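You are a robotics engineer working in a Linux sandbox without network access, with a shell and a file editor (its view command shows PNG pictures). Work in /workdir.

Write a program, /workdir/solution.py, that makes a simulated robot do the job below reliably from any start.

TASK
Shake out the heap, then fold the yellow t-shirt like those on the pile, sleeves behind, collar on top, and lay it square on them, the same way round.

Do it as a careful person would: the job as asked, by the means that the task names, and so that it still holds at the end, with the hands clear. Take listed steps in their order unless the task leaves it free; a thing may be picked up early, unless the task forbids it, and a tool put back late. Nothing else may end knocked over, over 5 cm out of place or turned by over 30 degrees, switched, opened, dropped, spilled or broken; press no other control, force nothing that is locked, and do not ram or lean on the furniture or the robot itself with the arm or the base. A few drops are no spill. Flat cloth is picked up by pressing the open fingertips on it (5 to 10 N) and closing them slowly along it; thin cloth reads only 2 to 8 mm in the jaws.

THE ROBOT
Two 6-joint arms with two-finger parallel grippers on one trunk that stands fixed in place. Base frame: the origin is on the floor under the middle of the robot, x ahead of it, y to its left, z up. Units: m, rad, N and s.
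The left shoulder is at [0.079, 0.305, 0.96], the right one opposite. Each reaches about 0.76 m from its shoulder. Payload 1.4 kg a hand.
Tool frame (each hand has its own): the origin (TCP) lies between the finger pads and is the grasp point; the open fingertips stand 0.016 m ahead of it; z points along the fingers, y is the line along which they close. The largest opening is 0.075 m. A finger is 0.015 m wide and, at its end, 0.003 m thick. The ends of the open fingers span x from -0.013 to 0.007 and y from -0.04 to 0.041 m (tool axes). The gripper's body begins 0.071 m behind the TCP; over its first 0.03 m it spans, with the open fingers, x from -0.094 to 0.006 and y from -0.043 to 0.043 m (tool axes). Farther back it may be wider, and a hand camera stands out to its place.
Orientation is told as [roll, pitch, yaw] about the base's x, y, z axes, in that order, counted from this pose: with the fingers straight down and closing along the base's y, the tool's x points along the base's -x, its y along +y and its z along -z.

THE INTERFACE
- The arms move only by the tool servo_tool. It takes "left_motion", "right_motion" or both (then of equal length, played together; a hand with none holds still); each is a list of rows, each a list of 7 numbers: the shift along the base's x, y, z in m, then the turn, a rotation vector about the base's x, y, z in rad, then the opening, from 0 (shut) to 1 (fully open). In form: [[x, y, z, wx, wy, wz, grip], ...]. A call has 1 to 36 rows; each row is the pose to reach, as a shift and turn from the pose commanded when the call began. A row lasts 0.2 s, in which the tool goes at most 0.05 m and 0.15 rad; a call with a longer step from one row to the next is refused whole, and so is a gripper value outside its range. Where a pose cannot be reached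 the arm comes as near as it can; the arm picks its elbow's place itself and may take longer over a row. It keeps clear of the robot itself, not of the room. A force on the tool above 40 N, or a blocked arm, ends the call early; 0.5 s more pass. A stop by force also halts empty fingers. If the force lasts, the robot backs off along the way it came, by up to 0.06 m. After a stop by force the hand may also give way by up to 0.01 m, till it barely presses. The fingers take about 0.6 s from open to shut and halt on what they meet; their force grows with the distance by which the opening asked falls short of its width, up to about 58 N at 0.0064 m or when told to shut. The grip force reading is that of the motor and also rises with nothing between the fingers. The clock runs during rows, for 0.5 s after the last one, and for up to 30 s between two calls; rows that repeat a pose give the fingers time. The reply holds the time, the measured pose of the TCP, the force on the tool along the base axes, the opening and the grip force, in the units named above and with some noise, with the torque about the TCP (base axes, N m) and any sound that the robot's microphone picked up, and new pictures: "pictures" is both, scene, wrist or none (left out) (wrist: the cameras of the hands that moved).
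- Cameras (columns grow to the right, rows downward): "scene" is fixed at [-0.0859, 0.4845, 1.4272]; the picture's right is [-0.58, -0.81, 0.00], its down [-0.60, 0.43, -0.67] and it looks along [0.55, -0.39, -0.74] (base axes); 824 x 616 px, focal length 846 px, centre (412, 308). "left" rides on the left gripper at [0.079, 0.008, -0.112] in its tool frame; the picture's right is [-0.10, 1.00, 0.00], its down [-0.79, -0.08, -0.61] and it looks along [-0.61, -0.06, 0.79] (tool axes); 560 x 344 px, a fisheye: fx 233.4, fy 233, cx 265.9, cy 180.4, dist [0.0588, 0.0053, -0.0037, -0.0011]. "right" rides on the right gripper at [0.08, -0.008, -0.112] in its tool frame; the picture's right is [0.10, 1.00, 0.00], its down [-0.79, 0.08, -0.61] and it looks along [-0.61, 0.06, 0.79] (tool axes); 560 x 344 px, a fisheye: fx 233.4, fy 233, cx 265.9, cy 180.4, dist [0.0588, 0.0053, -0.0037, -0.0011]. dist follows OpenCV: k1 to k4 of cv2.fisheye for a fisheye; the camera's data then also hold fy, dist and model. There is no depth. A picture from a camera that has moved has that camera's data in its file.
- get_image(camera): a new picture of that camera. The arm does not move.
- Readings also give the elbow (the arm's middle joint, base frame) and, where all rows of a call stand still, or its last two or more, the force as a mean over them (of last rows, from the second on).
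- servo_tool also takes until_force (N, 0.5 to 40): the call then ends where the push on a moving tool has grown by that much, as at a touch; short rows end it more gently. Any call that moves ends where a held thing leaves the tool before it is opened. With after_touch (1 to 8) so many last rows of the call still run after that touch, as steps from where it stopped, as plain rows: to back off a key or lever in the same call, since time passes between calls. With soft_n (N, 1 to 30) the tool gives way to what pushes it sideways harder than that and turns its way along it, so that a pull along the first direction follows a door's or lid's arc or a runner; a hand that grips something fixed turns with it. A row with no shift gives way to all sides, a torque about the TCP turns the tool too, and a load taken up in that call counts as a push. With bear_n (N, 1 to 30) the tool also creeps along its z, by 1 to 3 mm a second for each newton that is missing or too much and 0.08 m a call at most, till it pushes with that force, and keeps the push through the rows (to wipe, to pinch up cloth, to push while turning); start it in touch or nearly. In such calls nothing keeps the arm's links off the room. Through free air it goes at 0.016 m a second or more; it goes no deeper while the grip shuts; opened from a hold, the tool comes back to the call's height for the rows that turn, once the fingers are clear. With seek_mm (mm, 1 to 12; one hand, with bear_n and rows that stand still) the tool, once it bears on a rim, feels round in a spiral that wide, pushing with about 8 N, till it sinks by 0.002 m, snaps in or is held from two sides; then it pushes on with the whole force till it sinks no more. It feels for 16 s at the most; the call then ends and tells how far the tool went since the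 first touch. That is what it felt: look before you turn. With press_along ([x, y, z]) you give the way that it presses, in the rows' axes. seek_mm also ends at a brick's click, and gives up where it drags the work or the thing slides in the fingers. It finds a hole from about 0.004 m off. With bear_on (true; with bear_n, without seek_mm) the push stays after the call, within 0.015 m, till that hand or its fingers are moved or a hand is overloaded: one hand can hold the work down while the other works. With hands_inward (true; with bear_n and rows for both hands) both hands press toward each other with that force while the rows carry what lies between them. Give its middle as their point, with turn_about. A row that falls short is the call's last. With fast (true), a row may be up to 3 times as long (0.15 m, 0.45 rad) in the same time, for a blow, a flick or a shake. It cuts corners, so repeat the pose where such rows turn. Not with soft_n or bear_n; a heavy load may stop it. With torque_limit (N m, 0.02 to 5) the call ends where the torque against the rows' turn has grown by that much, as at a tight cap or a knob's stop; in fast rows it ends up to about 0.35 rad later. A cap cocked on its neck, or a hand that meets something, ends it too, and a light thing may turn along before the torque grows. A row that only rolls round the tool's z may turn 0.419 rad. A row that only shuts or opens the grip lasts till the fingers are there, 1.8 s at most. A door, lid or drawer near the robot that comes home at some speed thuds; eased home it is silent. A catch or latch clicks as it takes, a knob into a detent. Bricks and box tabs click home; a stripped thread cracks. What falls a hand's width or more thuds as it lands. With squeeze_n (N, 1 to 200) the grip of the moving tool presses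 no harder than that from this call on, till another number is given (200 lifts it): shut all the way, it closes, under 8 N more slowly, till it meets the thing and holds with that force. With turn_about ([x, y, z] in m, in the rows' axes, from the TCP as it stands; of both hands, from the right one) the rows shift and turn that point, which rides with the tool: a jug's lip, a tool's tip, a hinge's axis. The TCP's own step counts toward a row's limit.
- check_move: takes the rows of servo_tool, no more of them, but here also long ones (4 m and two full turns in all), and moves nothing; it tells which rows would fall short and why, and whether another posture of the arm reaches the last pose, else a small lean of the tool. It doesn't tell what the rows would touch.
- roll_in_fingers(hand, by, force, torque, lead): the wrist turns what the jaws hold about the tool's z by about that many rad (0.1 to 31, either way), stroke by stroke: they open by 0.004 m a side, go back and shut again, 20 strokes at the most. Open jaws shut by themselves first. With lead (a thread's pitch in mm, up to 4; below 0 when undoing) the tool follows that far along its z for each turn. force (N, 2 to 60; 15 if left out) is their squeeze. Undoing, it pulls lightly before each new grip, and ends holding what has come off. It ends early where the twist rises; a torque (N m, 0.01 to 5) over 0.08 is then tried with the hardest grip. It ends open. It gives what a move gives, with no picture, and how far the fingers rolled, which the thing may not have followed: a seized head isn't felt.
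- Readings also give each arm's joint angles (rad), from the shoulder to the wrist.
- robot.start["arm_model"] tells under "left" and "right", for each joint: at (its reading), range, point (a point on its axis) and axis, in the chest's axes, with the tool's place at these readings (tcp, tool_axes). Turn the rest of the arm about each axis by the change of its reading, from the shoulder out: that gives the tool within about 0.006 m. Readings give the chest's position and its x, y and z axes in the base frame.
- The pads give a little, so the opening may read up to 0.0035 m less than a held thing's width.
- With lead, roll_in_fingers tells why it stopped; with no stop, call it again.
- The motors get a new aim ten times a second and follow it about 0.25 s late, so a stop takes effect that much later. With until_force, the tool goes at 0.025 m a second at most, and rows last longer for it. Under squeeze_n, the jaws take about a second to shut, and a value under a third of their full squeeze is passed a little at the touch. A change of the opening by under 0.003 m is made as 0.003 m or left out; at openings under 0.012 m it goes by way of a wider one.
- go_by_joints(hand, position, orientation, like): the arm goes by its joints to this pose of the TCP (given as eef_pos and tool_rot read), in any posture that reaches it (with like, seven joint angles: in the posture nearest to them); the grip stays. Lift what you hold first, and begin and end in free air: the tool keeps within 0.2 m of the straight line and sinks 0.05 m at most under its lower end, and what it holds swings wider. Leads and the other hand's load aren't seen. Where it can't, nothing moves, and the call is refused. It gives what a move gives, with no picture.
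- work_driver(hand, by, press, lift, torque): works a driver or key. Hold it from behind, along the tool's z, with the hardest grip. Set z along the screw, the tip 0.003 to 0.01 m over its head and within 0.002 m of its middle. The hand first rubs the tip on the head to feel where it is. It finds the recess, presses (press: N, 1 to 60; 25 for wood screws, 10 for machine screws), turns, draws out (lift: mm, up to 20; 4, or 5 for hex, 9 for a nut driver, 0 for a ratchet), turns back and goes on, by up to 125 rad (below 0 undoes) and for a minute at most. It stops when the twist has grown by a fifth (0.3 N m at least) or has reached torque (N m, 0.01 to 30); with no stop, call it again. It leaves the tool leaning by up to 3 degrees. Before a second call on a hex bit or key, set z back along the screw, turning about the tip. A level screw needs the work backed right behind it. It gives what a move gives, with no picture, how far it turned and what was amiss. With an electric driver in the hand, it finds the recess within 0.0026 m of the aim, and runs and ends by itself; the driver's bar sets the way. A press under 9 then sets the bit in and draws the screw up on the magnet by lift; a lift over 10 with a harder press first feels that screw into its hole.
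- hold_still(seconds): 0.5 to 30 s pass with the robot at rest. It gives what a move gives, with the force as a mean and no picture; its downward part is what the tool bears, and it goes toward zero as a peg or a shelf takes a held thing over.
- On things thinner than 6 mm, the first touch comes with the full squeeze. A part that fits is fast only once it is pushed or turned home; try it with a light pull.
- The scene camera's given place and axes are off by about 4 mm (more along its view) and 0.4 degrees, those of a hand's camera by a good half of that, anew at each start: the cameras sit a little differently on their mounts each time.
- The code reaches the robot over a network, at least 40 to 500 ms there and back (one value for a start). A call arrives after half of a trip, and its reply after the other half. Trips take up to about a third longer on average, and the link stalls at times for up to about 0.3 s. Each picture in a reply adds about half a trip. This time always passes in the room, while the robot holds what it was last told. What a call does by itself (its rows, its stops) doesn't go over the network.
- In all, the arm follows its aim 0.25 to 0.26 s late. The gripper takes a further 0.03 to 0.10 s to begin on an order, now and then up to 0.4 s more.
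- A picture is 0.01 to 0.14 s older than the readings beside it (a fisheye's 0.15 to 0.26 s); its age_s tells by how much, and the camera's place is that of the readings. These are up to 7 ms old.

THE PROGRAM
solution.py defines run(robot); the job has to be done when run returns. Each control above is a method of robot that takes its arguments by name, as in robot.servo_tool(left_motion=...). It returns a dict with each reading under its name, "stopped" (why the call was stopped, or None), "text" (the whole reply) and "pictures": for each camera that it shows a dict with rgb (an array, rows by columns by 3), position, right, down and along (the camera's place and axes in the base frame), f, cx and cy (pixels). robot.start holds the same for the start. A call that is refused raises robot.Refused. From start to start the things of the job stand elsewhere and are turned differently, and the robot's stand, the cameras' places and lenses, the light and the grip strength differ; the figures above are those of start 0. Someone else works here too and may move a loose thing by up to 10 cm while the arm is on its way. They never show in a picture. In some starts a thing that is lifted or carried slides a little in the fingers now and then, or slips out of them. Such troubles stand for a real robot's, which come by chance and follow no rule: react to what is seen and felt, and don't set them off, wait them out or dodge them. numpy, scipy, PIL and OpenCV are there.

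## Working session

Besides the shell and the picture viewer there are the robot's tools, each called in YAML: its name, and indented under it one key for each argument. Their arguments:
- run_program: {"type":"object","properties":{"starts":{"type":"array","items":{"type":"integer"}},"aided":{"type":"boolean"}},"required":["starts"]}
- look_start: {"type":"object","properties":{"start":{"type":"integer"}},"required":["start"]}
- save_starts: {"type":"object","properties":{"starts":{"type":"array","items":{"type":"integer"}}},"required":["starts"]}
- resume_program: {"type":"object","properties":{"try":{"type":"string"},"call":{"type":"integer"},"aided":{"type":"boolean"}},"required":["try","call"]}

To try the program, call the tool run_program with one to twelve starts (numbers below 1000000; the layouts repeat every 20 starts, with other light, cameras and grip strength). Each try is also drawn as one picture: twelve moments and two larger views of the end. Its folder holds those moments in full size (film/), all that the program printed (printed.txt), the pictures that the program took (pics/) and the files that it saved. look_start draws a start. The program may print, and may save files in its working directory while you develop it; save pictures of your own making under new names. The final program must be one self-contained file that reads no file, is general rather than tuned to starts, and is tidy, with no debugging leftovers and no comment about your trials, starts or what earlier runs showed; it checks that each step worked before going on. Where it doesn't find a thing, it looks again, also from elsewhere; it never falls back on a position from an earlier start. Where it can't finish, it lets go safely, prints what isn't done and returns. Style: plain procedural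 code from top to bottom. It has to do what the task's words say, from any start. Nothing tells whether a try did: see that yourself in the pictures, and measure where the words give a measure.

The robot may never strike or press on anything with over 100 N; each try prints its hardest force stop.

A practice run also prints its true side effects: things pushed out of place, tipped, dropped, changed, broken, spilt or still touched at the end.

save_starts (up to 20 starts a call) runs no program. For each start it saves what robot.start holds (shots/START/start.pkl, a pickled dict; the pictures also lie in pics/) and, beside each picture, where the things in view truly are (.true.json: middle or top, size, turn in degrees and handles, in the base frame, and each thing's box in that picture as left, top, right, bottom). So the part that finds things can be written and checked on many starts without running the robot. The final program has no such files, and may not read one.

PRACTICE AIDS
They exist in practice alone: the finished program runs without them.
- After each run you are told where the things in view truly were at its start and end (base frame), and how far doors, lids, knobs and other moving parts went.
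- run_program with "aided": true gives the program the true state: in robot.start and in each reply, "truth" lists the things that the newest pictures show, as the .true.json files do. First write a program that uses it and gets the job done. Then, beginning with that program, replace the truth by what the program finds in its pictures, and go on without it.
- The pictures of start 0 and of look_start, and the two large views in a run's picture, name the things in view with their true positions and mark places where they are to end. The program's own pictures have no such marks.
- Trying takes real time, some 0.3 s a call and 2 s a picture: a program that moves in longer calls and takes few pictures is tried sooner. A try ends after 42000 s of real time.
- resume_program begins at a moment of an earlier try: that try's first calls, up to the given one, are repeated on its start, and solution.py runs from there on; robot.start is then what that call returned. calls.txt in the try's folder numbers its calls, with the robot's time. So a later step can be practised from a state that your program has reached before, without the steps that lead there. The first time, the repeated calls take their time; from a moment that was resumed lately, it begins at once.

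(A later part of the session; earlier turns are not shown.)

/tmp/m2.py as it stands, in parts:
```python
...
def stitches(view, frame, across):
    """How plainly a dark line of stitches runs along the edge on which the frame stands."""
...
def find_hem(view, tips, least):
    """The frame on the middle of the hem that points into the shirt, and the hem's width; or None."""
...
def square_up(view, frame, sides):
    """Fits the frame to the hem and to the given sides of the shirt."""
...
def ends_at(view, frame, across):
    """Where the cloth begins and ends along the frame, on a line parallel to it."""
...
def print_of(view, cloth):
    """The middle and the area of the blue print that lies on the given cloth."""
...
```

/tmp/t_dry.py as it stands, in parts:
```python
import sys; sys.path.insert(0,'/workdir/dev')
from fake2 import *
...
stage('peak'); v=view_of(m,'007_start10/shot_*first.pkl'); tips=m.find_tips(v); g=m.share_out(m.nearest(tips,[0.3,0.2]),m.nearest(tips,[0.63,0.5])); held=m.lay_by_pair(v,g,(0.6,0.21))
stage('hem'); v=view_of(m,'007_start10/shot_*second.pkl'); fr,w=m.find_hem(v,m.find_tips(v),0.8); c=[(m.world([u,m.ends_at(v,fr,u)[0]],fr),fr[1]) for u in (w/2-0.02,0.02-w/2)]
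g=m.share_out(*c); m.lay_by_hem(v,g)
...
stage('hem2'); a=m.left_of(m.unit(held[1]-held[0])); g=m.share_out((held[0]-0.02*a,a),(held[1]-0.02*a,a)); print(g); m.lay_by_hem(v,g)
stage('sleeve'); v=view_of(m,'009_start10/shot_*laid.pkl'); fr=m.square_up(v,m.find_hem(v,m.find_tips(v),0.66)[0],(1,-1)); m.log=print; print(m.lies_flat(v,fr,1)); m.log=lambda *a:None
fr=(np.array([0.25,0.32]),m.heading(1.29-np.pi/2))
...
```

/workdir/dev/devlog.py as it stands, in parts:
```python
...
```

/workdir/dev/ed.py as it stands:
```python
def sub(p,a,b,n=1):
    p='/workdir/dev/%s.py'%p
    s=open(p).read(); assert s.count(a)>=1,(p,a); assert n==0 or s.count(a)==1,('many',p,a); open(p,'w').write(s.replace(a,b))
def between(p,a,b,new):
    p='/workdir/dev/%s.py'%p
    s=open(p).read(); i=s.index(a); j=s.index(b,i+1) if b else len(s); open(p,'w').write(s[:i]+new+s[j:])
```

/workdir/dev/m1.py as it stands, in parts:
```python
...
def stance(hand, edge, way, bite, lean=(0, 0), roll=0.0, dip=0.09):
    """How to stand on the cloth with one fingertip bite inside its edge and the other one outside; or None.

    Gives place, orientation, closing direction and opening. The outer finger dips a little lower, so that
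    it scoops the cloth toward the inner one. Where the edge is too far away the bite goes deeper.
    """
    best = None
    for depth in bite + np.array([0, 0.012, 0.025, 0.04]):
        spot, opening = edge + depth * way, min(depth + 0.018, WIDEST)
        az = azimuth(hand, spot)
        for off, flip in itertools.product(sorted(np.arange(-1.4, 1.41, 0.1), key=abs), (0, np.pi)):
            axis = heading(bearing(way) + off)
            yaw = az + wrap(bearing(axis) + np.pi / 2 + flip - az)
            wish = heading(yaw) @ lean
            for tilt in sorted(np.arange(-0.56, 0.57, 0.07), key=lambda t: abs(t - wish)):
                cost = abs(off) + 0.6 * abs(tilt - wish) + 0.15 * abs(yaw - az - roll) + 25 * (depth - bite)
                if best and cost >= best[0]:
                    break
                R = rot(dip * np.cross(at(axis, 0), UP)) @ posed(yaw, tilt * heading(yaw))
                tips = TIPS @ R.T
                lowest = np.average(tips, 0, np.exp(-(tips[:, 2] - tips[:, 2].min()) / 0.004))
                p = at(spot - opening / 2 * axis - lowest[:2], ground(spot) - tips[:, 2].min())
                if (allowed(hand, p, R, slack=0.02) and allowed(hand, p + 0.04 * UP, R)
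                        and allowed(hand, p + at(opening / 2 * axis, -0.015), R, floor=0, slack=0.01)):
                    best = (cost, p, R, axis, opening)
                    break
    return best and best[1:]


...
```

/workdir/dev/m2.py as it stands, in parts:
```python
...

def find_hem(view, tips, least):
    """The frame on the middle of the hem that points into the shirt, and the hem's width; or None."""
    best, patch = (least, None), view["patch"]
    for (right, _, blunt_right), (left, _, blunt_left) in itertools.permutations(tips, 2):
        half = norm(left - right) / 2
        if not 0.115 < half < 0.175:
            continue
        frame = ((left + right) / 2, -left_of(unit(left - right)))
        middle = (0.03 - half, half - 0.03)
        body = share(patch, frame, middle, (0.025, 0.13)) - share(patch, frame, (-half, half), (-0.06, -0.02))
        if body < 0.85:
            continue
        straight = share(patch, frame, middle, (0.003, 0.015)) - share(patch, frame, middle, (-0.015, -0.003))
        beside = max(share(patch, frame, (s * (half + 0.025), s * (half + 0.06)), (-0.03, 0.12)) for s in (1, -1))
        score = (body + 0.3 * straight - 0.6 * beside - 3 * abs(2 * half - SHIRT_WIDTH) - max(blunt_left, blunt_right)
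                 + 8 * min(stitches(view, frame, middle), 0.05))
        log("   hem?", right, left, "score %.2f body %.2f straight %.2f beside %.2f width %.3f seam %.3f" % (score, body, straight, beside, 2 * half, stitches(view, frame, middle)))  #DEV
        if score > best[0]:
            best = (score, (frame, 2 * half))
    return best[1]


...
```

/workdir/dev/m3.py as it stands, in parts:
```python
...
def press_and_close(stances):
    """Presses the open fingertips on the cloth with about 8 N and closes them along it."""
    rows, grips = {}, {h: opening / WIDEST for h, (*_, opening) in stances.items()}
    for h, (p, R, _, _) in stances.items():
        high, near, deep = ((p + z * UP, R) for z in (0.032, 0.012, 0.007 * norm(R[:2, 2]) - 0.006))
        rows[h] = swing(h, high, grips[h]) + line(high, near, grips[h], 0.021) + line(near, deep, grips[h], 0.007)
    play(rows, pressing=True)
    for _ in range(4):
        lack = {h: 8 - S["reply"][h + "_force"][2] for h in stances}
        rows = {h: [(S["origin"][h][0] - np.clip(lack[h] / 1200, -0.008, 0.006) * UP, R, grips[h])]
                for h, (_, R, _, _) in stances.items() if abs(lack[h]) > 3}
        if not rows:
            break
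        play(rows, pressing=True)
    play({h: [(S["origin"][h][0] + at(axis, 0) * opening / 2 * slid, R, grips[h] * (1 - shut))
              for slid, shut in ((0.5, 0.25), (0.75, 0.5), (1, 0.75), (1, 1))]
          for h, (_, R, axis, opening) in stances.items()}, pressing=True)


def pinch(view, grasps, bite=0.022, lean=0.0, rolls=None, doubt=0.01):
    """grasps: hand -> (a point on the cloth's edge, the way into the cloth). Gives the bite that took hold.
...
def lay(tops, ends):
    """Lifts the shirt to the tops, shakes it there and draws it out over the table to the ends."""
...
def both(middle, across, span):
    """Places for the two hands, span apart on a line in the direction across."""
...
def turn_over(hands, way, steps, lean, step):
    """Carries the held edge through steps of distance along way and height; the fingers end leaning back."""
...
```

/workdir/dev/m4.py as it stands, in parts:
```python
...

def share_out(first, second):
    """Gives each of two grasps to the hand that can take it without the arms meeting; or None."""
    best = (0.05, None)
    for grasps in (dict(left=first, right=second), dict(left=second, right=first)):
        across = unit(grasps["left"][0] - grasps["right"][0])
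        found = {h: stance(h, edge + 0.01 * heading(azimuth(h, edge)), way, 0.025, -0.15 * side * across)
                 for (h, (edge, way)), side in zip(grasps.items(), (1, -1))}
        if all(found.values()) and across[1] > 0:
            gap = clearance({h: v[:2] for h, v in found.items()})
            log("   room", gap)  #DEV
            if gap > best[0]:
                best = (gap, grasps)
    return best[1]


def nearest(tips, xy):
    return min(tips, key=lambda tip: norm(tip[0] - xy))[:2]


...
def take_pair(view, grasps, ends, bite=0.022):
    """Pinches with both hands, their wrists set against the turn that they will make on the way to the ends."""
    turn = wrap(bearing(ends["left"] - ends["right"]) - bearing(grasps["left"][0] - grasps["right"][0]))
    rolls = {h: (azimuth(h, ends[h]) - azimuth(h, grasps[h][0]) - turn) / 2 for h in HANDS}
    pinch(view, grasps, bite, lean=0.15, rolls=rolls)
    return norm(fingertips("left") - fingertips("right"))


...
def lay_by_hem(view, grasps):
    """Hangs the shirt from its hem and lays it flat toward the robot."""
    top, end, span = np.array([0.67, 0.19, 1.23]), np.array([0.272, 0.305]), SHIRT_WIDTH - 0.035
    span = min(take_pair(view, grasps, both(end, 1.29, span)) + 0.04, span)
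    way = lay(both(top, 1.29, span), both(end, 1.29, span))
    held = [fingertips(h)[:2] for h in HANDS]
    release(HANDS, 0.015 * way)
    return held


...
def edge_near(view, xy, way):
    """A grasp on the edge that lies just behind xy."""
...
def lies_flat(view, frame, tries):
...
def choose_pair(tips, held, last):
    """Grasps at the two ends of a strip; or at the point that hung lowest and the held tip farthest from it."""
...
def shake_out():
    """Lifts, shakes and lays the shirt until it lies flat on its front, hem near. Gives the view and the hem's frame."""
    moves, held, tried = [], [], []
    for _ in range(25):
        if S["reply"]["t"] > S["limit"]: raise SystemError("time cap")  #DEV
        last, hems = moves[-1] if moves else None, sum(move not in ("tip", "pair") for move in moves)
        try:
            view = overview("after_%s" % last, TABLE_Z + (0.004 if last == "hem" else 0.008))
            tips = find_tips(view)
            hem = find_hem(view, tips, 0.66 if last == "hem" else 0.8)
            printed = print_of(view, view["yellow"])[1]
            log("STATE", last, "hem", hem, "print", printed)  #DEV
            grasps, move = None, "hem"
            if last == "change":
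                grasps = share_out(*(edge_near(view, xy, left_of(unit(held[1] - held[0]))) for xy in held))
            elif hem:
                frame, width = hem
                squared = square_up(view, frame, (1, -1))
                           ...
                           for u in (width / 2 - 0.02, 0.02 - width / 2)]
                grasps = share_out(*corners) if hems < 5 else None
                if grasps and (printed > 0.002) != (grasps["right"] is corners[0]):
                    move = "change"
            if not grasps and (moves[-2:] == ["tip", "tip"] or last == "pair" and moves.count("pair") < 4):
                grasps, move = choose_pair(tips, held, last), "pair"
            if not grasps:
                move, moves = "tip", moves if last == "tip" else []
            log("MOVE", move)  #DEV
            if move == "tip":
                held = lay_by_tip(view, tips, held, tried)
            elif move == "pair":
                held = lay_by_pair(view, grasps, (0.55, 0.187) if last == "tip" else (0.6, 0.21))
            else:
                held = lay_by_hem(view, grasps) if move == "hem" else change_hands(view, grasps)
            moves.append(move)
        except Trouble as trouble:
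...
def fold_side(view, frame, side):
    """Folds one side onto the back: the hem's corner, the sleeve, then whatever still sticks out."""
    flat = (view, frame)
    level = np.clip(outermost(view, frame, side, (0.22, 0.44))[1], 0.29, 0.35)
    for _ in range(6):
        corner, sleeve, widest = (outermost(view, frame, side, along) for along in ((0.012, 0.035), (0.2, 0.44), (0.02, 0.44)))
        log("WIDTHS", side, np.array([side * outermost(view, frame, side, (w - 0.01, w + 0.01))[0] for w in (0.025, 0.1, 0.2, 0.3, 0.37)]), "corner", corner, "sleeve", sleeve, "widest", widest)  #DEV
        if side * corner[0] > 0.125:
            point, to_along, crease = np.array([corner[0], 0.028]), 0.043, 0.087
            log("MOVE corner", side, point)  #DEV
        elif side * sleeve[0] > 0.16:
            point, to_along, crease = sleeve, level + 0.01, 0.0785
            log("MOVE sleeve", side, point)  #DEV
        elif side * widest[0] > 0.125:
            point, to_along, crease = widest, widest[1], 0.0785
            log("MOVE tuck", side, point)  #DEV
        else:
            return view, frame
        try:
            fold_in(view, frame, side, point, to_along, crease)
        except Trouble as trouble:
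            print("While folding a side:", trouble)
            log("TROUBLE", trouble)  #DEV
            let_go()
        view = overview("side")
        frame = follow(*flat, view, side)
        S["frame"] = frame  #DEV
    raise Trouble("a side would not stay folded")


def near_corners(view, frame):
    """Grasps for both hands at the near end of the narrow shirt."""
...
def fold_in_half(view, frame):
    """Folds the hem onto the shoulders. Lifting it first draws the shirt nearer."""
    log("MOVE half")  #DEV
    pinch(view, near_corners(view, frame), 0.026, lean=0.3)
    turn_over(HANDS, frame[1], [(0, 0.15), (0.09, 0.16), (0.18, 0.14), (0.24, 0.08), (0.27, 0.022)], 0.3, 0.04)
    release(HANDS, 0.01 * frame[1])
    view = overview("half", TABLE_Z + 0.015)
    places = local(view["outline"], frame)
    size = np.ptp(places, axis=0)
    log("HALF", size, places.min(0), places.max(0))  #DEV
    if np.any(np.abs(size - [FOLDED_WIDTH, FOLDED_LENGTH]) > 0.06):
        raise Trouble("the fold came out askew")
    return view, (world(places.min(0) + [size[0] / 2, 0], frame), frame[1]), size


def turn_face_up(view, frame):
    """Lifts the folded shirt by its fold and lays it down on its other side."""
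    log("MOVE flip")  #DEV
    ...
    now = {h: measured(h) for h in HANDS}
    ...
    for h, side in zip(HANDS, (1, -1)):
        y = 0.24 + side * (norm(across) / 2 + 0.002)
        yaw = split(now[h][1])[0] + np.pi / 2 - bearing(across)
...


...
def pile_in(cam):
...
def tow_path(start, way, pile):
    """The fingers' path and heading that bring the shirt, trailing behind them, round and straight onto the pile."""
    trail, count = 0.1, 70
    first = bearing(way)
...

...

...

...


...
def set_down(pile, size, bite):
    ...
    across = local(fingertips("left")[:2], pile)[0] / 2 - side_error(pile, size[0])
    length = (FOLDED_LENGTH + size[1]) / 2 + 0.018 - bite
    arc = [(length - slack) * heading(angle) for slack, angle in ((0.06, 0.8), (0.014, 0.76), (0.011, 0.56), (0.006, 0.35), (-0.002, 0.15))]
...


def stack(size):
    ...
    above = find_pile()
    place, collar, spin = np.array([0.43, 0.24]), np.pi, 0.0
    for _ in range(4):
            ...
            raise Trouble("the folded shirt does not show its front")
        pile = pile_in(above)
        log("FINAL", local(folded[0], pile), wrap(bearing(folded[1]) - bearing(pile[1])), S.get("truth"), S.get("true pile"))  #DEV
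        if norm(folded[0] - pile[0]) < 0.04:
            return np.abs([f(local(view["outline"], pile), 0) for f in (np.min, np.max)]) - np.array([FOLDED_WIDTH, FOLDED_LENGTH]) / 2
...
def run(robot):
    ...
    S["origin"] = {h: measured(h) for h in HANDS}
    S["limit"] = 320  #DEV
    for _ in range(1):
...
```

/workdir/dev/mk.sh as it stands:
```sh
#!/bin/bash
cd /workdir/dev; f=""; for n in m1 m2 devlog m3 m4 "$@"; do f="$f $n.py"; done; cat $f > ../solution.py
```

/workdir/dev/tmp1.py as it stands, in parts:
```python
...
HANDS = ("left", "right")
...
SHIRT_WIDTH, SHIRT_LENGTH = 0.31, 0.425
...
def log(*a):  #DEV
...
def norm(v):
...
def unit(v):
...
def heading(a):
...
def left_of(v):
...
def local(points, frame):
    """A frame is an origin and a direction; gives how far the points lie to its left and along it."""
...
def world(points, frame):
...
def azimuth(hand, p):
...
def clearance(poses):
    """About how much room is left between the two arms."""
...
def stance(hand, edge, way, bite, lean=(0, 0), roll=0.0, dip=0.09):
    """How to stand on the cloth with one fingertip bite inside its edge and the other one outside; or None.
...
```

```bash
cd /workdir/dev; cat > /tmp/e1.py <<'EOF'
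import sys; sys.path.insert(0,'/workdir/dev')
from ed import *
# B
sub('m1','''            for tilt in sorted(np.arange(-0.56, 0.57, 0.07), key=lambda t: abs(t - wish)):
                cost = abs(off) + 0.6 * abs(tilt - wish) + 0.15 * abs(yaw - az - roll) + 25 * (depth - bite)
                if best and cost >= best[0]:
                    break
''','''            for tilt in sorted(np.arange(-0.77, 0.78, 0.07), key=lambda t: abs(t - wish)):
                cost = (abs(off) + 0.6 * abs(tilt - wish) + 3 * max(abs(tilt) - 0.57, 0) + 0.15 * abs(yaw - az - roll)
                        + 25 * (depth - bite))
                if best and cost >= best[0]:
                    continue
''')
# A1
sub('m2','''def find_hem(view, tips, least):
    """The frame on the middle of the hem that points into the shirt, and the hem's width; or None."""
    best, patch = (least, None), view["patch"]
''','''def find_hem(view, tips, expected):
    """The frame on the middle of the hem that points into the shirt, and the hem's width; or None.

    A doubtful hem counts if it lies at an expected place.
    """
    best, patch = (0.8, None), view["patch"]
''')
sub('m2','''+ 8 * min(stitches(view, frame, middle), 0.05))
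''','''+ 8 * min(stitches(view, frame, middle), 0.05) + 0.3 * any(norm(frame[0] - xy) < 0.06 for xy in expected))
''')
# F
sub('m3','''for h, (_, R, _, _) in stances.items() if abs(lack[h]) > 3}''','''for h, (_, R, _, _) in stances.items() if not -7 < lack[h] < 3}''')
# A2
between('m4','def share_out(','def nearest(','''def lean_for(grasps):
    """How far the hands must lean toward each other to take the grasps without the arms meeting; or None."""
    across = unit(grasps["left"][0] - grasps["right"][0])
    for lean, gap in ((0.15, 0.05), (0.35, 0.045), (0.55, 0.035)):
        found = {h: stance(h, edge + 0.01 * heading(azimuth(h, edge)), way, 0.025, -lean * side * across)
                 for (h, (edge, way)), side in zip(grasps.items(), (1, -1))}
        if not all(found.values()):
            return None
        log("   room", lean, clearance({h: pose[:2] for h, pose in found.items()}))  #DEV
        if clearance({h: pose[:2] for h, pose in found.items()}) > gap:
            return lean
    return None


def share_out(*pair):
    """Gives each of two grasps to the hand on its side; or None if the hands cannot take them."""
    grasps = dict(zip(HANDS, sorted(pair, key=lambda grasp: -grasp[0][1])))
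    return grasps if lean_for(grasps) else None


''')
sub('m4','pinch(view, grasps, bite, lean=0.15, rolls=rolls)','pinch(view, grasps, bite, lean_for(grasps), rolls)')
# C
sub('m4','''    top, end, span = np.array([0.67, 0.19, 1.23]), np.array([0.272, 0.305]), SHIRT_WIDTH - 0.035
    span = min(take_pair(view, grasps, both(end, 1.29, span)) + 0.04, span)
    way = lay(both(top, 1.29, span), both(end, 1.29, span))
''','''    top, end, span = np.array([0.659, 0.139, 1.23]), np.array([0.276, 0.296]), SHIRT_WIDTH - 0.035
    span = min(take_pair(view, grasps, both(end, 1.18, span)) + 0.04, span)
    way = lay(both(top, 1.18, span), both(end, 1.18, span))
''')
sub('m4','y = 0.24 + side *','y = 0.22 + side *')
sub('m4','np.array([0.43, 0.24]), np.pi, 0.0','np.array([0.43, 0.22]), np.pi, 0.0')
# A1, A3
between('m4','            hem = find_hem(view, tips','            log("MOVE", move)','''            hem = find_hem(view, tips, [np.mean(held, 0)] if last in ("hem", "change") else [])
            printed = print_of(view, view["yellow"])[1]
            log("STATE", last, "hem", hem, "print", printed)  #DEV
            grasps, move = None, "hem"
            if hem:
                frame, width = hem
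                squared = square_up(view, frame, (1, -1))
                if last == "hem" and printed < 0.0003 and lies_flat(view, squared, hems):
                    return view, squared
                corners = [(world([u, ends_at(view, frame, u)[0]], frame), frame[1])
                           for u in (width / 2 - 0.02, 0.02 - width / 2)]
                grasps = share_out(*corners) if hems < 5 else None
                if grasps and last != "change" and (printed > 0.002) != (grasps["right"] is corners[0]):
                    move = "change"
            if not grasps and last == "change":
                grasps = share_out(*(edge_near(view, xy, left_of(unit(held[1] - held[0]))) for xy in held))
            if not grasps and (moves[-2:] == ["tip", "tip"] or last == "pair" and moves.count("pair") < 4):
                grasps, move = choose_pair(tips, held, last), "pair"
            if not grasps:
                move, moves = "tip", moves if last == "tip" else []
                if hem and any(stance("left", *corner, 0.033) for corner in corners):
                    tips, moves = [(*corner, 0) for corner in corners], ["tip"]
''')
# D
sub('m4','0.043, 0.087','0.043, 0.093')
sub('m4','sleeve, level + 0.01, 0.0785','sleeve, level + 0.01, 0.087 + 0.005 * side')
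sub('m4','widest, widest[1], 0.0785','widest, widest[1], 0.083')
# E
sub('m4','''    pinch(view, near_corners(view, frame), 0.026, lean=0.3)
    turn_over(HANDS, frame[1], [(0, 0.15), (0.09, 0.16), (0.18, 0.14), (0.24, 0.08), (0.27, 0.022)], 0.3, 0.04)
''','''    length = np.mean([np.ptp(ends_at(view, frame, u)) for u in (0.06, -0.06)])
    far = 0.309 + 1.2 * np.clip(length - 0.42, -0.02, 0.02)
    log("LENGTH", length, far)  #DEV
    pinch(view, near_corners(view, frame), 0.026, lean=0.3)
    steps = [(part * far, height) for part, height in ((0, 0.18), (0.32, 0.175), (0.65, 0.15), (0.87, 0.085), (1, 0.025))]
    turn_over(HANDS, frame[1], steps, 0.3, 0.04)
''')
# G
sub('m4','trail, count = 0.1, 70','trail, count = 0.12, 70')
sub('m4','/ 2 + 0.018 - bite','/ 2 + 0.022 - bite')
sub('m4','S["limit"] = 320','S["limit"] = 350')
EOF
python3 /tmp/e1.py && ./mk.sh && sed -i 's/m.find_tips(v),0.8)/m.find_tips(v),[])/; s/m.find_tips(v),0.66)/m.find_tips(v),[np.array([0.25,0.3])])/' t_dry.py && cp t_dry.py /tmp/t_dry.py; ls /tmp/piles.pkl || cp piles.pkl /tmp/; cd /workdir; timeout 500 python3 /tmp/t_dry.py 2>&1 | tail -80; grep -h "HALF\|WIDTHS\|FLAT" runs/027_start{24,31,34,37}/log.txt | cut -c1-160 | head -0
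```

```text
/tmp/piles.pkl
== tip 0.0
== ends 0.2
== peak 0.4
== hem 1.1
== change 1.5
== hem2 1.7
{'left': (array([0.304, 0.175]), array([0.719, 0.695])), 'right': (array([ 0.491, -0.019]), array([0.719, 0.695]))}
== sleeve 1.9
FLAT? body 1.000 corner 0.98 length 0.419 sleeve 0.22 (array([0.247, 0.336]), array([ 0.935, -0.355]))
True
== corner 2.0
== sleeve 2.1
== corner 2.2
== sleeve 2.2
== half 2.3
== flip 2.6
== stack 0 [0.078 0.584] [0.027 0.519 0.812] [-0.008 -0.082] [0. 0.] yaw err -0.03 [-0.017 -0.018]
== stack 0 [0.09  0.559] [0.04  0.493 0.812] [-0.008 -0.082] [0. 0.] yaw err -0.02 [-0.017 -0.018]
== stack 1 [0.046 0.622] [-0.021  0.573  0.812] [-0.009 -0.082] [0. 0.] yaw err -0.01 [-0.022 -0.012]
== stack 1 [0.058 0.597] [-0.009  0.548  0.812] [-0.009 -0.082] [0. 0.] yaw err -0.01 [-0.022 -0.012]
== stack 2 [0.011 0.572] [-0.044  0.51   0.812] [-0.008 -0.082] [0. 0.] yaw err -0.03 [-0.018 -0.017]
== stack 2 [0.023 0.547] [-0.032  0.485  0.812] [-0.008 -0.082] [0. 0.] yaw err -0.02 [-0. -0.]
== stack 3 [0.    0.594] [-0.055  0.532  0.812] [-0.01  -0.082] [0. 0.] yaw err 0.00 [-0.019 -0.017]
== stack 3 [0.012 0.569] [-0.044  0.508  0.812] [-0.008 -0.082] [0. 0.] yaw err -0.03 [-0.019 -0.017]
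== stack 4 [0.089 0.601] [0.067 0.521 0.812] [-0.009 -0.082] [-0. -0.] yaw err -0.01 [-0.009 -0.023]
== stack 4 [0.101 0.576] [0.079 0.496 0.812] [-0.009 -0.082] [0. 0.] yaw err -0.00 [-0. -0.]
== stack 10 [0.048 0.572] [0.001 0.504 0.812] [-0.007 -0.082] [0. 0.] yaw err -0.04 [-0.016 -0.019]
== stack 10 [0.06  0.547] [0.013 0.479 0.812] [-0.008 -0.082] [-0.  0.] yaw err -0.03 [-0. -0.]
== stack 11 [0.095 0.602] [0.043 0.538 0.812] [-0.008 -0.082] [0. 0.] yaw err -0.03 [-0.017 -0.018]
== stack 11 [0.107 0.577] [0.056 0.512 0.812] [-0.008 -0.082] [0. 0.] yaw err -0.02 [-0.017 -0.018]
== stack 12 [-0.026  0.585] [-0.085  0.527  0.812] [-0.008 -0.082] [0. 0.] yaw err -0.03 [-0.019 -0.016]
== stack 12 [-0.014  0.56 ] [-0.073  0.502  0.812] [-0.008 -0.082] [-0. -0.] yaw err -0.02 [-0.019 -0.016]
== stack 13 [0.04  0.641] [-0.021  0.585  0.812] [-0.008 -0.082] [-0.  0.] yaw err -0.03 [-0.02  -0.015]
== stack 13 [0.052 0.616] [-0.009  0.56   0.812] [-0.008 -0.082] [0. 0.] yaw err -0.02 [-0.02  -0.015]
== stack 14 [0.045 0.658] [0.021 0.579 0.812] [-0.007 -0.082] [0. 0.] yaw err -0.05 [-0.009 -0.023]
== stack 14 [0.057 0.633] [0.034 0.554 0.812] [-0.008 -0.082] [0. 0.] yaw err -0.02 [-0.009 -0.023]
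== stack 15 [0.031 0.655] [0.001 0.578 0.812] [-0.008 -0.082] [0. 0.] yaw err -0.03 [-0.011 -0.022]
== stack 15 [0.043 0.63 ] [0.013 0.553 0.812] [-0.009 -0.082] [0. 0.] yaw err -0.02 [-0.011 -0.022]
== stack 16 [0.066 0.591] [0.019 0.523 0.812] [-0.007 -0.082] [0. 0.] yaw err -0.04 [-0.016 -0.019]
== stack 16 [0.078 0.566] [0.031 0.498 0.812] [-0.008 -0.082] [0. 0.] yaw err -0.03 [-0.016 -0.019]
== stack 17 [0.049 0.563] [0.025 0.484 0.812] [-0.009 -0.082] [-0. -0.] yaw err -0.01 [-0. -0.]
== stack 17 [0.061 0.538] [0.04  0.466 0.816] [-0.009 -0.074] [0. 0.] yaw err -0.01 [-0. -0.]
== stack 18 [0.032 0.614] [-0.004  0.539  0.812] [-0.009 -0.082] [-0.  0.] yaw err -0.01 [-0.013 -0.021]
== stack 18 [0.044 0.589] [0.008 0.514 0.812] [-0.009 -0.082] [0. 0.] yaw err -0.00 [-0.013 -0.021]
== stack 19 [0.042 0.565] [-0.035  0.535  0.812] [-0.009 -0.082] [0. 0.] yaw err 0.00 [-0.024 -0.006]
== stack 19 [0.054 0.54 ] [-0.023  0.509  0.812] [-0.01  -0.082] [0. 0.] yaw err 0.00 [-0.024 -0.006]
== stack 6 [0.026 0.636] [-0.003  0.558  0.812] [-0.008 -0.082] [ 0. -0.] yaw err -0.03 [-0.011 -0.022]
== stack 6 [0.038 0.611] [0.01  0.533 0.812] [-0.009 -0.082] [0. 0.] yaw err -0.02 [-0.011 -0.022]
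== stack 7 [0.07  0.641] [0.005 0.59  0.812] [-0.008 -0.082] [0. 0.] yaw err -0.02 [-0.021 -0.013]
== stack 7 [0.082 0.616] [0.017 0.565 0.812] [-0.009 -0.082] [0. 0.] yaw err -0.01 [-0.021 -0.013]
== stack 8 [0.069 0.629] [-0.007  0.595  0.812] [-0.009 -0.082] [-0. -0.] yaw err -0.01 [-0.024 -0.008]
== stack 8 [0.081 0.604] [0.006 0.57  0.812] [-0.009 -0.082] [0. 0.] yaw err -0.01 [-0.024 -0.008]
8.230666875839233
```

```bash
cd /workdir/dev; cat > /tmp/e2.py <<'EOF'
import sys; sys.path.insert(0,'/workdir/dev')
from ed import *
sub('m4','''        pile = pile_in(above)
        log("FINAL"''','''        pile = pile_in(above)
        log("CHECK", local(view["outline"], folded).min(0), local(view["outline"], folded).max(0))  #DEV
        log("FINAL"''')
EOF
python3 /tmp/e2.py && ./mk.sh && cd .. && python3 -c "import solution" && mkdir -p dev/old/v028 && cp dev/m?.py dev/devlog.py dev/old/v028/
```

```text
(no output)
```

run_program:
  starts: [40,41,42,43,33,35,36,38,25,28,29,32]
  aided: true

```text
start 40: the program ran to its end; ended at 331 s after 146 calls; force stops 0; side effects: none; picture: runs/028_start40/film.png
truly, at the start (base frame, m): yellow t-shirt middle [0.317, 0.342, 0.767], its own corners (two of the hem, then the upper outer ends) [[0.336, 0.289, 0.742], [0.386, 0.355, 0.742], [0.398, 0.397, 0.741], [0.277, 0.26, 0.741]], the middle of its top edge [0.285, 0.442, 0.749], 20% lying open; folded white t-shirt middle [0.078, 0.584, 0.771], turned -43.0 degrees; folded blue t-shirt middle [0.082, 0.595, 0.75], turned -46.0 degrees
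truly, at the end (base frame, m): yellow t-shirt middle [0.069, 0.572, 0.798], its own corners (two of the hem, then the upper outer ends) [[0.113, 0.68, 0.794], [0.193, 0.565, 0.781], [0.119, 0.557, 0.788], [0.091, 0.607, 0.791]], the middle of its top edge [0.157, 0.635, 0.79], 28% lying open

start 41: the program ran to its end; ended at 406 s after 172 calls; force stops 0; side effects: none; picture: runs/028_start41/film.png
truly, at the start (base frame, m): yellow t-shirt middle [0.314, 0.372, 0.767], its own corners (two of the hem, then the upper outer ends) [[0.301, 0.428, 0.742], [0.244, 0.367, 0.742], [0.228, 0.327, 0.741], [0.363, 0.45, 0.741]], the middle of its top edge [0.335, 0.27, 0.749], 20% lying open; folded white t-shirt middle [0.046, 0.622, 0.771], turned -60.0 degrees
truly, at the end (base frame, m): yellow t-shirt middle [0.025, 0.607, 0.799], its own corners (two of the hem, then the upper outer ends) [[0.088, 0.653, 0.793], [0.133, 0.616, 0.797], [0.051, 0.621, 0.803], [0.031, 0.666, 0.79]], the middle of its top edge [0.114, 0.648, 0.788], 26% lying open

start 42: the program ran to its end; ended at 532 s after 210 calls; force stops 0; side effects: none; picture: runs/028_start42/film.png
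truly, at the start (base frame, m): yellow t-shirt middle [0.328, 0.35, 0.767], its own corners (two of the hem, then the upper outer ends) [[0.383, 0.334, 0.742], [0.359, 0.414, 0.742], [0.332, 0.448, 0.741], [0.371, 0.269, 0.741]], the middle of its top edge [0.229, 0.383, 0.749], 20% lying open; folded white t-shirt middle [0.011, 0.572, 0.771], turned -47.0 degrees; folded blue t-shirt middle [0.017, 0.58, 0.75], turned -50.0 degrees
truly, at the end (base frame, m): yellow t-shirt middle [-0.002, 0.583, 0.795], its own corners (two of the hem, then the upper outer ends) [[-0.004, 0.716, 0.762], [0.071, 0.632, 0.802], [0.017, 0.638, 0.806], [0.044, 0.626, 0.804]], the middle of its top edge [0.088, 0.632, 0.783], 29% lying open
While shaking out: an arm fell short of its goal

start 43: the program ran to its end; ended at 428 s after 198 calls; force stops 0; side effects: none; picture: runs/028_start43/film.png
truly, at the start (base frame, m): yellow t-shirt middle [0.314, 0.372, 0.767], its own corners (two of the hem, then the upper outer ends) [[0.3, 0.427, 0.742], [0.244, 0.367, 0.742], [0.228, 0.326, 0.741], [0.362, 0.45, 0.741]], the middle of its top edge [0.336, 0.27, 0.749], 20% lying open; folded white t-shirt middle [0.0, 0.594, 0.771], turned -48.0 degrees; folded blue t-shirt middle [0.007, 0.601, 0.75], turned -51.0 degrees
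truly, at the end (base frame, m): yellow t-shirt middle [-0.02, 0.591, 0.796], its own corners (two of the hem, then the upper outer ends) [[0.014, 0.69, 0.785], [0.04, 0.606, 0.795], [0.027, 0.567, 0.792], [0.052, 0.643, 0.785]], the middle of its top edge [0.091, 0.648, 0.783], 31% lying open

start 33: the program ran to its end; ended at 401 s after 183 calls; force stops 1, the hardest at 40 N; side effects: none; picture: runs/028_start33/film.png
truly, at the start (base frame, m): yellow t-shirt middle [0.317, 0.342, 0.767], its own corners (two of the hem, then the upper outer ends) [[0.339, 0.289, 0.742], [0.386, 0.358, 0.742], [0.396, 0.4, 0.741], [0.281, 0.258, 0.741]], the middle of its top edge [0.281, 0.44, 0.749], 20% lying open
truly, at the end (base frame, m): yellow t-shirt middle [0.036, 0.645, 0.795], its own corners (two of the hem, then the upper outer ends) [[0.095, 0.738, 0.794], [0.182, 0.647, 0.789], [0.042, 0.688, 0.801], [0.047, 0.671, 0.79]], the middle of its top edge [0.099, 0.715, 0.79], 27% lying open
While shaking out: a move was stopped: stopped in row 2 (left hand): the force on the tool passed its limit at 40 N (the readings are from after the stop); the commanded pose is now the measured one
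While shaking out: the shirt slipped out of the fingers

start 35: the program ran to its end; ended at 359 s after 157 calls; force stops 0; side effects: none; picture: runs/028_start35/film.png
truly, at the start (base frame, m): yellow t-shirt middle [0.305, 0.368, 0.767], its own corners (two of the hem, then the upper outer ends) [[0.26, 0.403, 0.742], [0.253, 0.32, 0.742], [0.266, 0.278, 0.741], [0.293, 0.459, 0.741]], the middle of its top edge [0.386, 0.302, 0.749], 20% lying open
truly, at the end (base frame, m): yellow t-shirt middle [0.457, 0.244, 0.751], its own corners (two of the hem, then the upper outer ends) [[0.521, -0.001, 0.751], [0.311, 0.187, 0.755], [0.288, 0.311, 0.743], [0.621, 0.341, 0.752]], the middle of its top edge [0.493, 0.299, 0.742], 58% lying open
While shaking out: a move was stopped: stopped in row 12 (left hand): the arm was blocked (arm near the other arm); the commanded pose is now the measured one
While letting go: an arm fell short of its goal
While shaking out: a move was stopped: stopped in row 12 (left hand): the arm was blocked (arm near the other arm); the commanded pose is now the measured one
While shaking out: a move was stopped: stopped in row 12 (left hand): the arm was blocked (arm near the other arm); the commanded pose is now the measured one
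SystemError('time cap')

start 36: the program ran to its end; ended at 329 s after 139 calls; force stops 0; side effects: none; picture: runs/028_start36/film.png
truly, at the start (base frame, m): yellow t-shirt middle [0.33, 0.357, 0.767], its own corners (two of the hem, then the upper outer ends) [[0.386, 0.368, 0.742], [0.327, 0.427, 0.742], [0.288, 0.445, 0.741], [0.406, 0.306, 0.741]], the middle of its top edge [0.227, 0.34, 0.749], 20% lying open; folded white t-shirt middle [0.066, 0.591, 0.771], turned -40.0 degrees; folded blue t-shirt middle [0.069, 0.605, 0.75], turned -42.0 degrees
truly, at the end (base frame, m): yellow t-shirt middle [0.052, 0.556, 0.8], its own corners (two of the hem, then the upper outer ends) [[0.077, 0.614, 0.783], [0.123, 0.606, 0.786], [0.095, 0.523, 0.791], [0.116, 0.637, 0.789]], the middle of its top edge [0.162, 0.61, 0.783], 27% lying open

start 38: the program ran to its end; ended at 353 s after 163 calls; force stops 0; side effects: none; picture: runs/028_start38/film.png
truly, at the start (base frame, m): yellow t-shirt middle [0.317, 0.342, 0.767], its own corners (two of the hem, then the upper outer ends) [[0.337, 0.289, 0.742], [0.386, 0.356, 0.742], [0.398, 0.398, 0.741], [0.278, 0.259, 0.741]], the middle of its top edge [0.284, 0.441, 0.749], 20% lying open; folded white t-shirt middle [0.032, 0.614, 0.771], turned -32.0 degrees
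truly, at the end (base frame, m): yellow t-shirt middle [0.44, 0.238, 0.751], its own corners (two of the hem, then the upper outer ends) [[0.524, -0.005, 0.751], [0.28, 0.171, 0.758], [0.247, 0.316, 0.744], [0.669, 0.312, 0.748]], the middle of its top edge [0.441, 0.319, 0.742], 63% lying open
While shaking out: the shirt slipped out of the fingers
SystemError('time cap')

start 25: the program ran to its end; ended at 403 s after 153 calls; force stops 0; side effects: none; picture: runs/028_start25/film.png
truly, at the start (base frame, m): yellow t-shirt middle [0.315, 0.372, 0.767], its own corners (two of the hem, then the upper outer ends) [[0.305, 0.428, 0.742], [0.244, 0.371, 0.742], [0.226, 0.332, 0.741], [0.368, 0.447, 0.741]], the middle of its top edge [0.33, 0.269, 0.749], 21% lying open
truly, at the end (base frame, m): yellow t-shirt middle [-0.025, 0.631, 0.793], its own corners (two of the hem, then the upper outer ends) [[0.032, 0.77, 0.789], [0.103, 0.606, 0.789], [0.011, 0.683, 0.798], [0.036, 0.64, 0.787]], the middle of its top edge [0.067, 0.681, 0.786], 28% lying open

start 28: the program ran to its end; ended at 334 s after 126 calls; force stops 0; side effects: none; picture: runs/028_start28/film.png
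truly, at the start (base frame, m): yellow t-shirt middle [0.31, 0.371, 0.767], its own corners (two of the hem, then the upper outer ends) [[0.281, 0.42, 0.742], [0.244, 0.346, 0.742], [0.24, 0.302, 0.741], [0.333, 0.46, 0.741]], the middle of its top edge [0.36, 0.28, 0.749], 20% lying open; folded white t-shirt middle [0.069, 0.629, 0.771], turned -72.0 degrees; folded blue t-shirt middle [0.073, 0.638, 0.75], turned -75.0 degrees
truly, at the end (base frame, m): yellow t-shirt middle [0.055, 0.644, 0.793], its own corners (two of the hem, then the upper outer ends) [[0.075, 0.757, 0.758], [0.174, 0.626, 0.788], [0.088, 0.679, 0.794], [0.068, 0.739, 0.782]], the middle of its top edge [0.165, 0.688, 0.783], 30% lying open

start 29: the program ran to its end; ended at 367 s after 147 calls; force stops 0; side effects: none; picture: runs/028_start29/film.png
truly, at the start (base frame, m): yellow t-shirt middle [0.33, 0.357, 0.767], its own corners (two of the hem, then the upper outer ends) [[0.386, 0.367, 0.742], [0.328, 0.427, 0.742], [0.289, 0.446, 0.741], [0.405, 0.305, 0.741]], the middle of its top edge [0.226, 0.341, 0.749], 20% lying open
truly, at the end (base frame, m): yellow t-shirt middle [0.507, 0.278, 0.747], its own corners (two of the hem, then the upper outer ends) [[0.421, 0.489, 0.745], [0.275, 0.233, 0.751], [0.543, 0.024, 0.76], [0.637, 0.431, 0.746]], the middle of its top edge [0.469, 0.265, 0.746], 64% lying open
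While shaking out: the shirt slipped out of the fingers
While shaking out: an arm fell short of its goal
SystemError('time cap')

start 32: the program ran to its end; ended at 397 s after 185 calls; force stops 0; side effects: child tee is still touched; picture: runs/028_start32/film.png
truly, at the start (base frame, m): yellow t-shirt middle [0.313, 0.342, 0.767], its own corners (two of the hem, then the upper outer ends) [[0.319, 0.285, 0.742], [0.383, 0.338, 0.742], [0.405, 0.375, 0.741], [0.254, 0.272, 0.741]], the middle of its top edge [0.306, 0.446, 0.749], 20% lying open; folded white t-shirt middle [-0.026, 0.585, 0.771], turned -51.0 degrees; folded blue t-shirt middle [-0.018, 0.591, 0.75], turned -53.0 degrees
truly, at the end (base frame, m): yellow t-shirt middle [-0.045, 0.561, 0.797], its own corners (two of the hem, then the upper outer ends) [[-0.019, 0.633, 0.787], [0.057, 0.589, 0.79], [0.0, 0.562, 0.788], [-0.042, 0.643, 0.789]], the middle of its top edge [0.046, 0.639, 0.783], 29% lying open
While folding a side: a move was stopped: stopped in row 3 (left hand): the held thing left the tool; the commanded pose is now the measured one
```

```bash
cd /workdir; python3 dev/story.py runs/028_* | cut -c1-520; echo; grep -H "CHECK\|GAPS\|LENGTH\|EDGES\|HALF" runs/028_*/log.txt | sed 's#runs/028_##; s#/log.txt##' | cut -c1-170; cat dev/onpile.py; cat dev/truthpile.py
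```

```text
start25 4:tip 44:tip H+ 82:hem H+ 114:change H- 158:hem H- [1.000 0.88 0.421 0.30] 196:corner 223:sleeve 248:corner 273:sleeve 298:half HALF [0.21  0.224] [-0.1    0.178] [0.11  0.402] 320:flip CHECK [-0.115 -0.112] [0.111 0.115] FINAL [-0.613  0.18 ] 2.7415926535897928 {'name': 'yellow t-shirt', 'c 362:tow CHECK [-0.12  -0.114] [0.114 0.116] FINAL [0.016 0.   ] -0.026163095495038924 {'name': 'yellow t-shirt', ' | end 402
start28 3:tip 37:tip 69:pair H- 102:hem H- [1.000 0.88 0.418 0.17] 140:corner 166:sleeve 185:corner 205:sleeve 229:half HALF [0.216 0.229] [-0.104  0.156] [0.112 0.385] 254:flip CHECK [-0.109 -0.117] [0.125 0.124] FINAL [-0.515  0.227] 2.82413936106985 {'name': 'yellow t-shirt', 'cen 294:tow CHECK [-0.107 -0.117] [0.105 0.122] FINAL [0.014 0.007] 0.10338361198501822 {'name': 'yellow t-shirt', 'ce | end 333
start29 3:tip 39:tip 69:pair !(the shirt slipped out of the fingers) 99:tip 134:tip 167:pair 198:pair !(an arm fell short of its goal) 205:tip 242:tip 273:pair 306:pair 340:pair SystemError: time cap | end 366
start32 3:tip 37:tip 65:pair El El 110:pair H- 140:hem H- [1.000 1.00 0.427 0.37] 170:corner !(row 3 (left hand): the held thing left the tool;) 188:corner 211:sleeve 233:corner 255:sleeve El El 286:tuck 303:half HALF [0.225 0.229] [-0.095  0.149] [0.13  0.378] 327:flip CHECK [-0.101 -0.119] [0.098 0.122] FINAL [-0.629  0.147] 2.7241393610698488 {'name': 'yellow t-shirt', 'c 366:tow CHECK [-0.104 -0.134] [0.097 0.13 ] FINAL [-0.007 -0.015] 0.1298389045062951 {'name': 'yellow t-shirt', 'c | end 396
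start33 3:tip !(row 2 (left hand): the force on the tool passed ) 37:tip !(the shirt slipped out of the fingers) 60:tip 94:tip 126:pair El El 166:pair H- 197:hem H- [1.000 1.00 0.434 0.27] 224:corner 247:sleeve 270:corner 292:sleeve 310:half HALF [0.215 0.23 ] [-0.097  0.175] [0.118 0.405] 332:flip CHECK [-0.12 -0.11] [0.125 0.115] FINAL [-0.632  0.073] 2.650319299849764 {'name': 'yellow t-shirt', 'ce 366:tow CHECK [-0.115 -0.111] [0.129 0.118] FINAL [0.004 0.   ] 0.044940928432679605 {'name': 'yellow t-shirt', 'c 
start35 3:tip 34:tip 59:pair 85:pair H- 114:hem !(row 12 (left hand): the arm was blocked (arm nea) H- 122:hem !(row 12 (left hand): the arm was blocked (arm nea) H- 131:hem !(row 12 (left hand): the arm was blocked (arm nea) H- 140:tip 172:pair 202:pair 233:pair 263:pair H- 291:hem H+ 321:change SystemError: time cap | end 359
start36 4:tip 34:tip 59:pair 87:pair H- 116:hem H- [1.000 1.00 0.405 0.09] 149:corner 172:sleeve 194:corner 217:sleeve 239:half HALF [0.232 0.223] [-0.095  0.149] [0.136 0.373] 261:flip CHECK [-0.142 -0.13 ] [0.105 0.12 ] FINAL [-0.564 -0.04 ] 2.5375857624494804 {'name': 'yellow t-shirt', 'c 295:tow CHECK [-0.101 -0.135] [0.093 0.125] FINAL [-0.015 -0.015] -0.06843644923506709 {'name': 'yellow t-shirt',  | end 328
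start38 3:tip 32:tip 62:pair Er !(the shirt slipped out of the fingers) 93:tip 124:tip 153:pair 181:pair 212:pair Er 246:pair El H- 285:hem H+ 316:change SystemError: time cap | end 352
start40 3:tip 35:tip 61:pair 92:pair H- 123:hem H- [1.000 1.00 0.404 0.35] 151:corner 174:sleeve 196:corner 219:sleeve 241:half HALF [0.224 0.226] [-0.11  0.14] [0.114 0.367] 264:flip CHECK [-0.12  -0.113] [0.107 0.114] FINAL [-0.521 -0.016] 2.441592653589792 {'name': 'yellow t-shirt', 'ce 297:tow CHECK [-0.101 -0.119] [0.108 0.116] FINAL [-0.002 -0.001] -0.19462299697592034 {'name': 'yellow t-shirt',  | end 330
start41 3:tip 34:tip 62:tip 88:tip 119:pair 143:pair H- 175:hem H- [1.000 1.00 0.428 0.26] 205:corner 229:sleeve El El 266:corner 289:sleeve 312:half HALF [0.206 0.226] [-0.1    0.159] [0.106 0.385] 335:flip CHECK [-0.105 -0.119] [0.116 0.113] FINAL [-0.587  0.168] 2.750319299849764 {'name': 'yellow t-shirt', 'ce 371:tow CHECK [-0.101 -0.118] [0.101 0.121] FINAL [-0.005 -0.018] 0.04929019702490489 {'name': 'yellow t-shirt', ' | end 406
start42 4:tip 33:tip 67:pair 95:pair 129:pair !(an arm fell short of its goal) 137:tip 175:tip H- 204:hem H+ 243:change H- 283:hem H- [1.000 1.00 0.409 0.05] 320:corner 347:sleeve 372:corner 398:sleeve 422:half HALF [0.202 0.213] [-0.095  0.148] [0.106 0.361] 452:flip CHECK [-0.104 -0.114] [0.101 0.116] FINAL [-0.524  0.073] 2.441592653589792 {'name': 'yellow t-shirt', 'ce 491:tow CHECK [-0.105 -0.114] [0.102 0.118] FINAL [0.011 0.006] 0.011934319471741173 {'name': 'yellow t-shirt', 'c | end 531
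start43 4:tip 29:tip 57:pair 80:pair H- 111:hem Er H+ 143:change 181:hem H- [0.996 0.49 0.404 0.05] 216:hem H- [1.000 1.00 0.404 0.30] 240:corner 262:sleeve 284:corner 306:sleeve El El 337:half HALF [0.213 0.23 ] [-0.103  0.148] [0.111 0.378] 358:flip CHECK [-0.107 -0.125] [0.109 0.127] FINAL [-0.597  0.1  ] 2.5503192998497637 {'name': 'yellow t-shirt', 'c 395:tow CHECK [-0.106 -0.124] [0.122 0.128] FINAL [ 0.003 -0.004] -0.2072456193081731 {'name': 'yellow t-shirt', ' | end 428

start25:LENGTH 0.4415123782204623 0.333
start25:HALF [0.21  0.224] [-0.1    0.178] [0.11  0.402]
start25:CHECK [-0.115 -0.112] [0.111 0.115]
start25:EDGES 0.08599999999999997 0.09649999999999997 [0.004 0.061]
start25:CHECK [-0.12  -0.114] [0.114 0.116]
start25:GAPS [[0.011 0.001]
start28:LENGTH 0.43446299908741937 0.32635559890490323
start28:HALF [0.216 0.229] [-0.104  0.156] [0.112 0.385]
start28:CHECK [-0.109 -0.117] [0.125 0.124]
start28:EDGES 0.08799999999999997 0.08649999999999997 [0.003 0.064]
start28:CHECK [-0.107 -0.117] [0.105 0.122]
start28:GAPS [[-0.002  0.002]
start32:LENGTH 0.4366153553110959 0.3289384263733151
start32:HALF [0.225 0.229] [-0.095  0.149] [0.13  0.378]
start32:CHECK [-0.101 -0.119] [0.098 0.122]
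start32:EDGES 0.09099999999999997 0.07699999999999996 [0.001 0.051]
start32:CHECK [-0.104 -0.134] [0.097 0.13 ]
start32:GAPS [[ 0.03   0.024]
start33:LENGTH 0.4339512451403479 0.32574149416841747
start33:HALF [0.215 0.23 ] [-0.097  0.175] [0.118 0.405]
start33:CHECK [-0.12 -0.11] [0.125 0.115]
start33:EDGES 0.08899999999999997 0.08349999999999996 [0.001 0.055]
start33:CHECK [-0.115 -0.111] [0.129 0.118]
start33:GAPS [[ 0.013 -0.001]
start36:LENGTH 0.42054486355987153 0.30965383627184584
start36:HALF [0.232 0.223] [-0.095  0.149] [0.136 0.373]
start36:CHECK [-0.142 -0.13 ] [0.105 0.12 ]
start36:EDGES 0.08899999999999997 0.08999999999999997 [0.001 0.057]
start36:CHECK [-0.101 -0.135] [0.093 0.125]
start36:GAPS [[ 0.025  0.035]
start40:LENGTH 0.4284482760748324 0.3191379312897989
start40:HALF [0.224 0.226] [-0.11  0.14] [0.114 0.367]
start40:CHECK [-0.12  -0.113] [0.107 0.114]
start40:EDGES 0.08399999999999996 0.08249999999999996 [0.006 0.065]
start40:CHECK [-0.101 -0.119] [0.108 0.116]
start40:GAPS [[0.017 0.013]
start41:LENGTH 0.4316448351210961 0.3229738021453153
start41:HALF [0.206 0.226] [-0.1    0.159] [0.106 0.385]
start41:CHECK [-0.105 -0.119] [0.116 0.113]
start41:EDGES 0.08699999999999997 0.07999999999999996 [0.005 0.066]
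start41:CHECK [-0.101 -0.118] [0.101 0.121]
start41:GAPS [[ 0.008  0.022]
start42:LENGTH 0.4227465921380342 0.3122959105656411
start42:HALF [0.202 0.213] [-0.095  0.148] [0.106 0.361]
start42:CHECK [-0.104 -0.114] [0.101 0.116]
start42:EDGES 0.08699999999999997 0.09049999999999997 [0.006 0.063]
start42:CHECK [-0.105 -0.114] [0.102 0.118]
start42:GAPS [[-0.002 -0.006]
start43:LENGTH 0.42011918186448605 0.30914301823738327
start43:HALF [0.213 0.23 ] [-0.103  0.148] [0.111 0.378]
start43:CHECK [-0.107 -0.125] [0.109 0.127]
start43:EDGES 0.09099999999999997 0.09299999999999997 [0.002 0.051]
start43:CHECK [-0.106 -0.124] [0.122 0.128]
start43:GAPS [[0.021 0.021]
"""onpile.py x y bearing  file:z ...  -> rectified views with the believed pile and the fingertips"""
import sys; sys.path.insert(0,'/workdir/dev')
from lib2 import *
m=load('m1','m2',quiet=True); ims=[]; names=[]
pile=(np.array([float(sys.argv[1]),float(sys.argv[2])]),m.heading(float(sys.argv[3])))
for a in sys.argv[4:]:
    f,z=a.split(':'); f=glob.glob(f)[0]; d=shot(f); cam=cam_of(m,d); look=d['pose'][0][2]>1.2
    top=m.from_above(cam,float(z),d['eps'] if look else (0,0,0))[...,::-1].copy()
    tip=d['pose'][0]+0.016*d['pose'][1][:,2]
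    on=np.linalg.norm(tip[:2]-pile[0])<0.17 or look
    fr=pile if on else (tip[:2]+0.1*d['pose'][1][:2,1]*np.sign((m.colours(top[...,::-1])['yellow'][...,None]*(m.GRID-tip[:2])).sum((0,1))@d['pose'][1][:2,1]),None)
    if not on: fr=(fr[0],m.unit(fr[0]-tip[:2]))
    st=np.arange(-0.19,0.19,0.001); pts=m.world(np.stack(np.meshgrid(-st,-st),-1),fr)
    im=np.dstack([m.sample(top[...,k],pts) for k in range(3)]).astype(np.uint8)
    P=lambda q:(int(190-q[0]*1000),int(190-q[1]*1000))
    cv2.rectangle(im,P((0.0945,0.1145)),P((-0.0945,-0.1145)),(0,0,255),1); cv2.line(im,P((0,0.19)),P((0,-0.19)),(0,0,255),1)
    if not look: cv2.circle(im,P(m.local(tip[:2],fr)),4,(0,255,0),-1)
    ims.append(im); names.append(name(f)[8:]+' %s'%z)
cv2.imwrite('/workdir/view/a.png',mont(ims,4,None,names))
import sys,pickle,glob,numpy as np
np.set_printoptions(precision=3,suppress=True,linewidth=200)
for d in sys.argv[1:]:
    fs=sorted(glob.glob(d+'/shot_*.pkl')); y=w=b=None; w0=None
    for f in fs:
        for t in pickle.load(open(f,'rb'))['truth'] or []:
            if t['name'].startswith('yellow'): y=t
            if 'white' in t['name']: w=t; w0=w0 or t
            if 'blue' in t['name']: b=t
    if not (y and w): continue
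    a=np.radians(w['yaw']+90); A=np.array([[-np.sin(a),np.cos(a)],[np.cos(a),np.sin(a)]])
    L=lambda p:(np.array(p)[...,:2]-w['centre'][:2])@A.T
    print(d,'white moved',np.subtract(w['centre'],w0['centre'])[:2],w['yaw']-w0['yaw'],'| centre',L(y['centre']),'neck',L(y['neck']),'top',y['top_z'],'corners',L(y['corners']).round(3).tolist())
    if '-v' in sys.argv: print(y)
```

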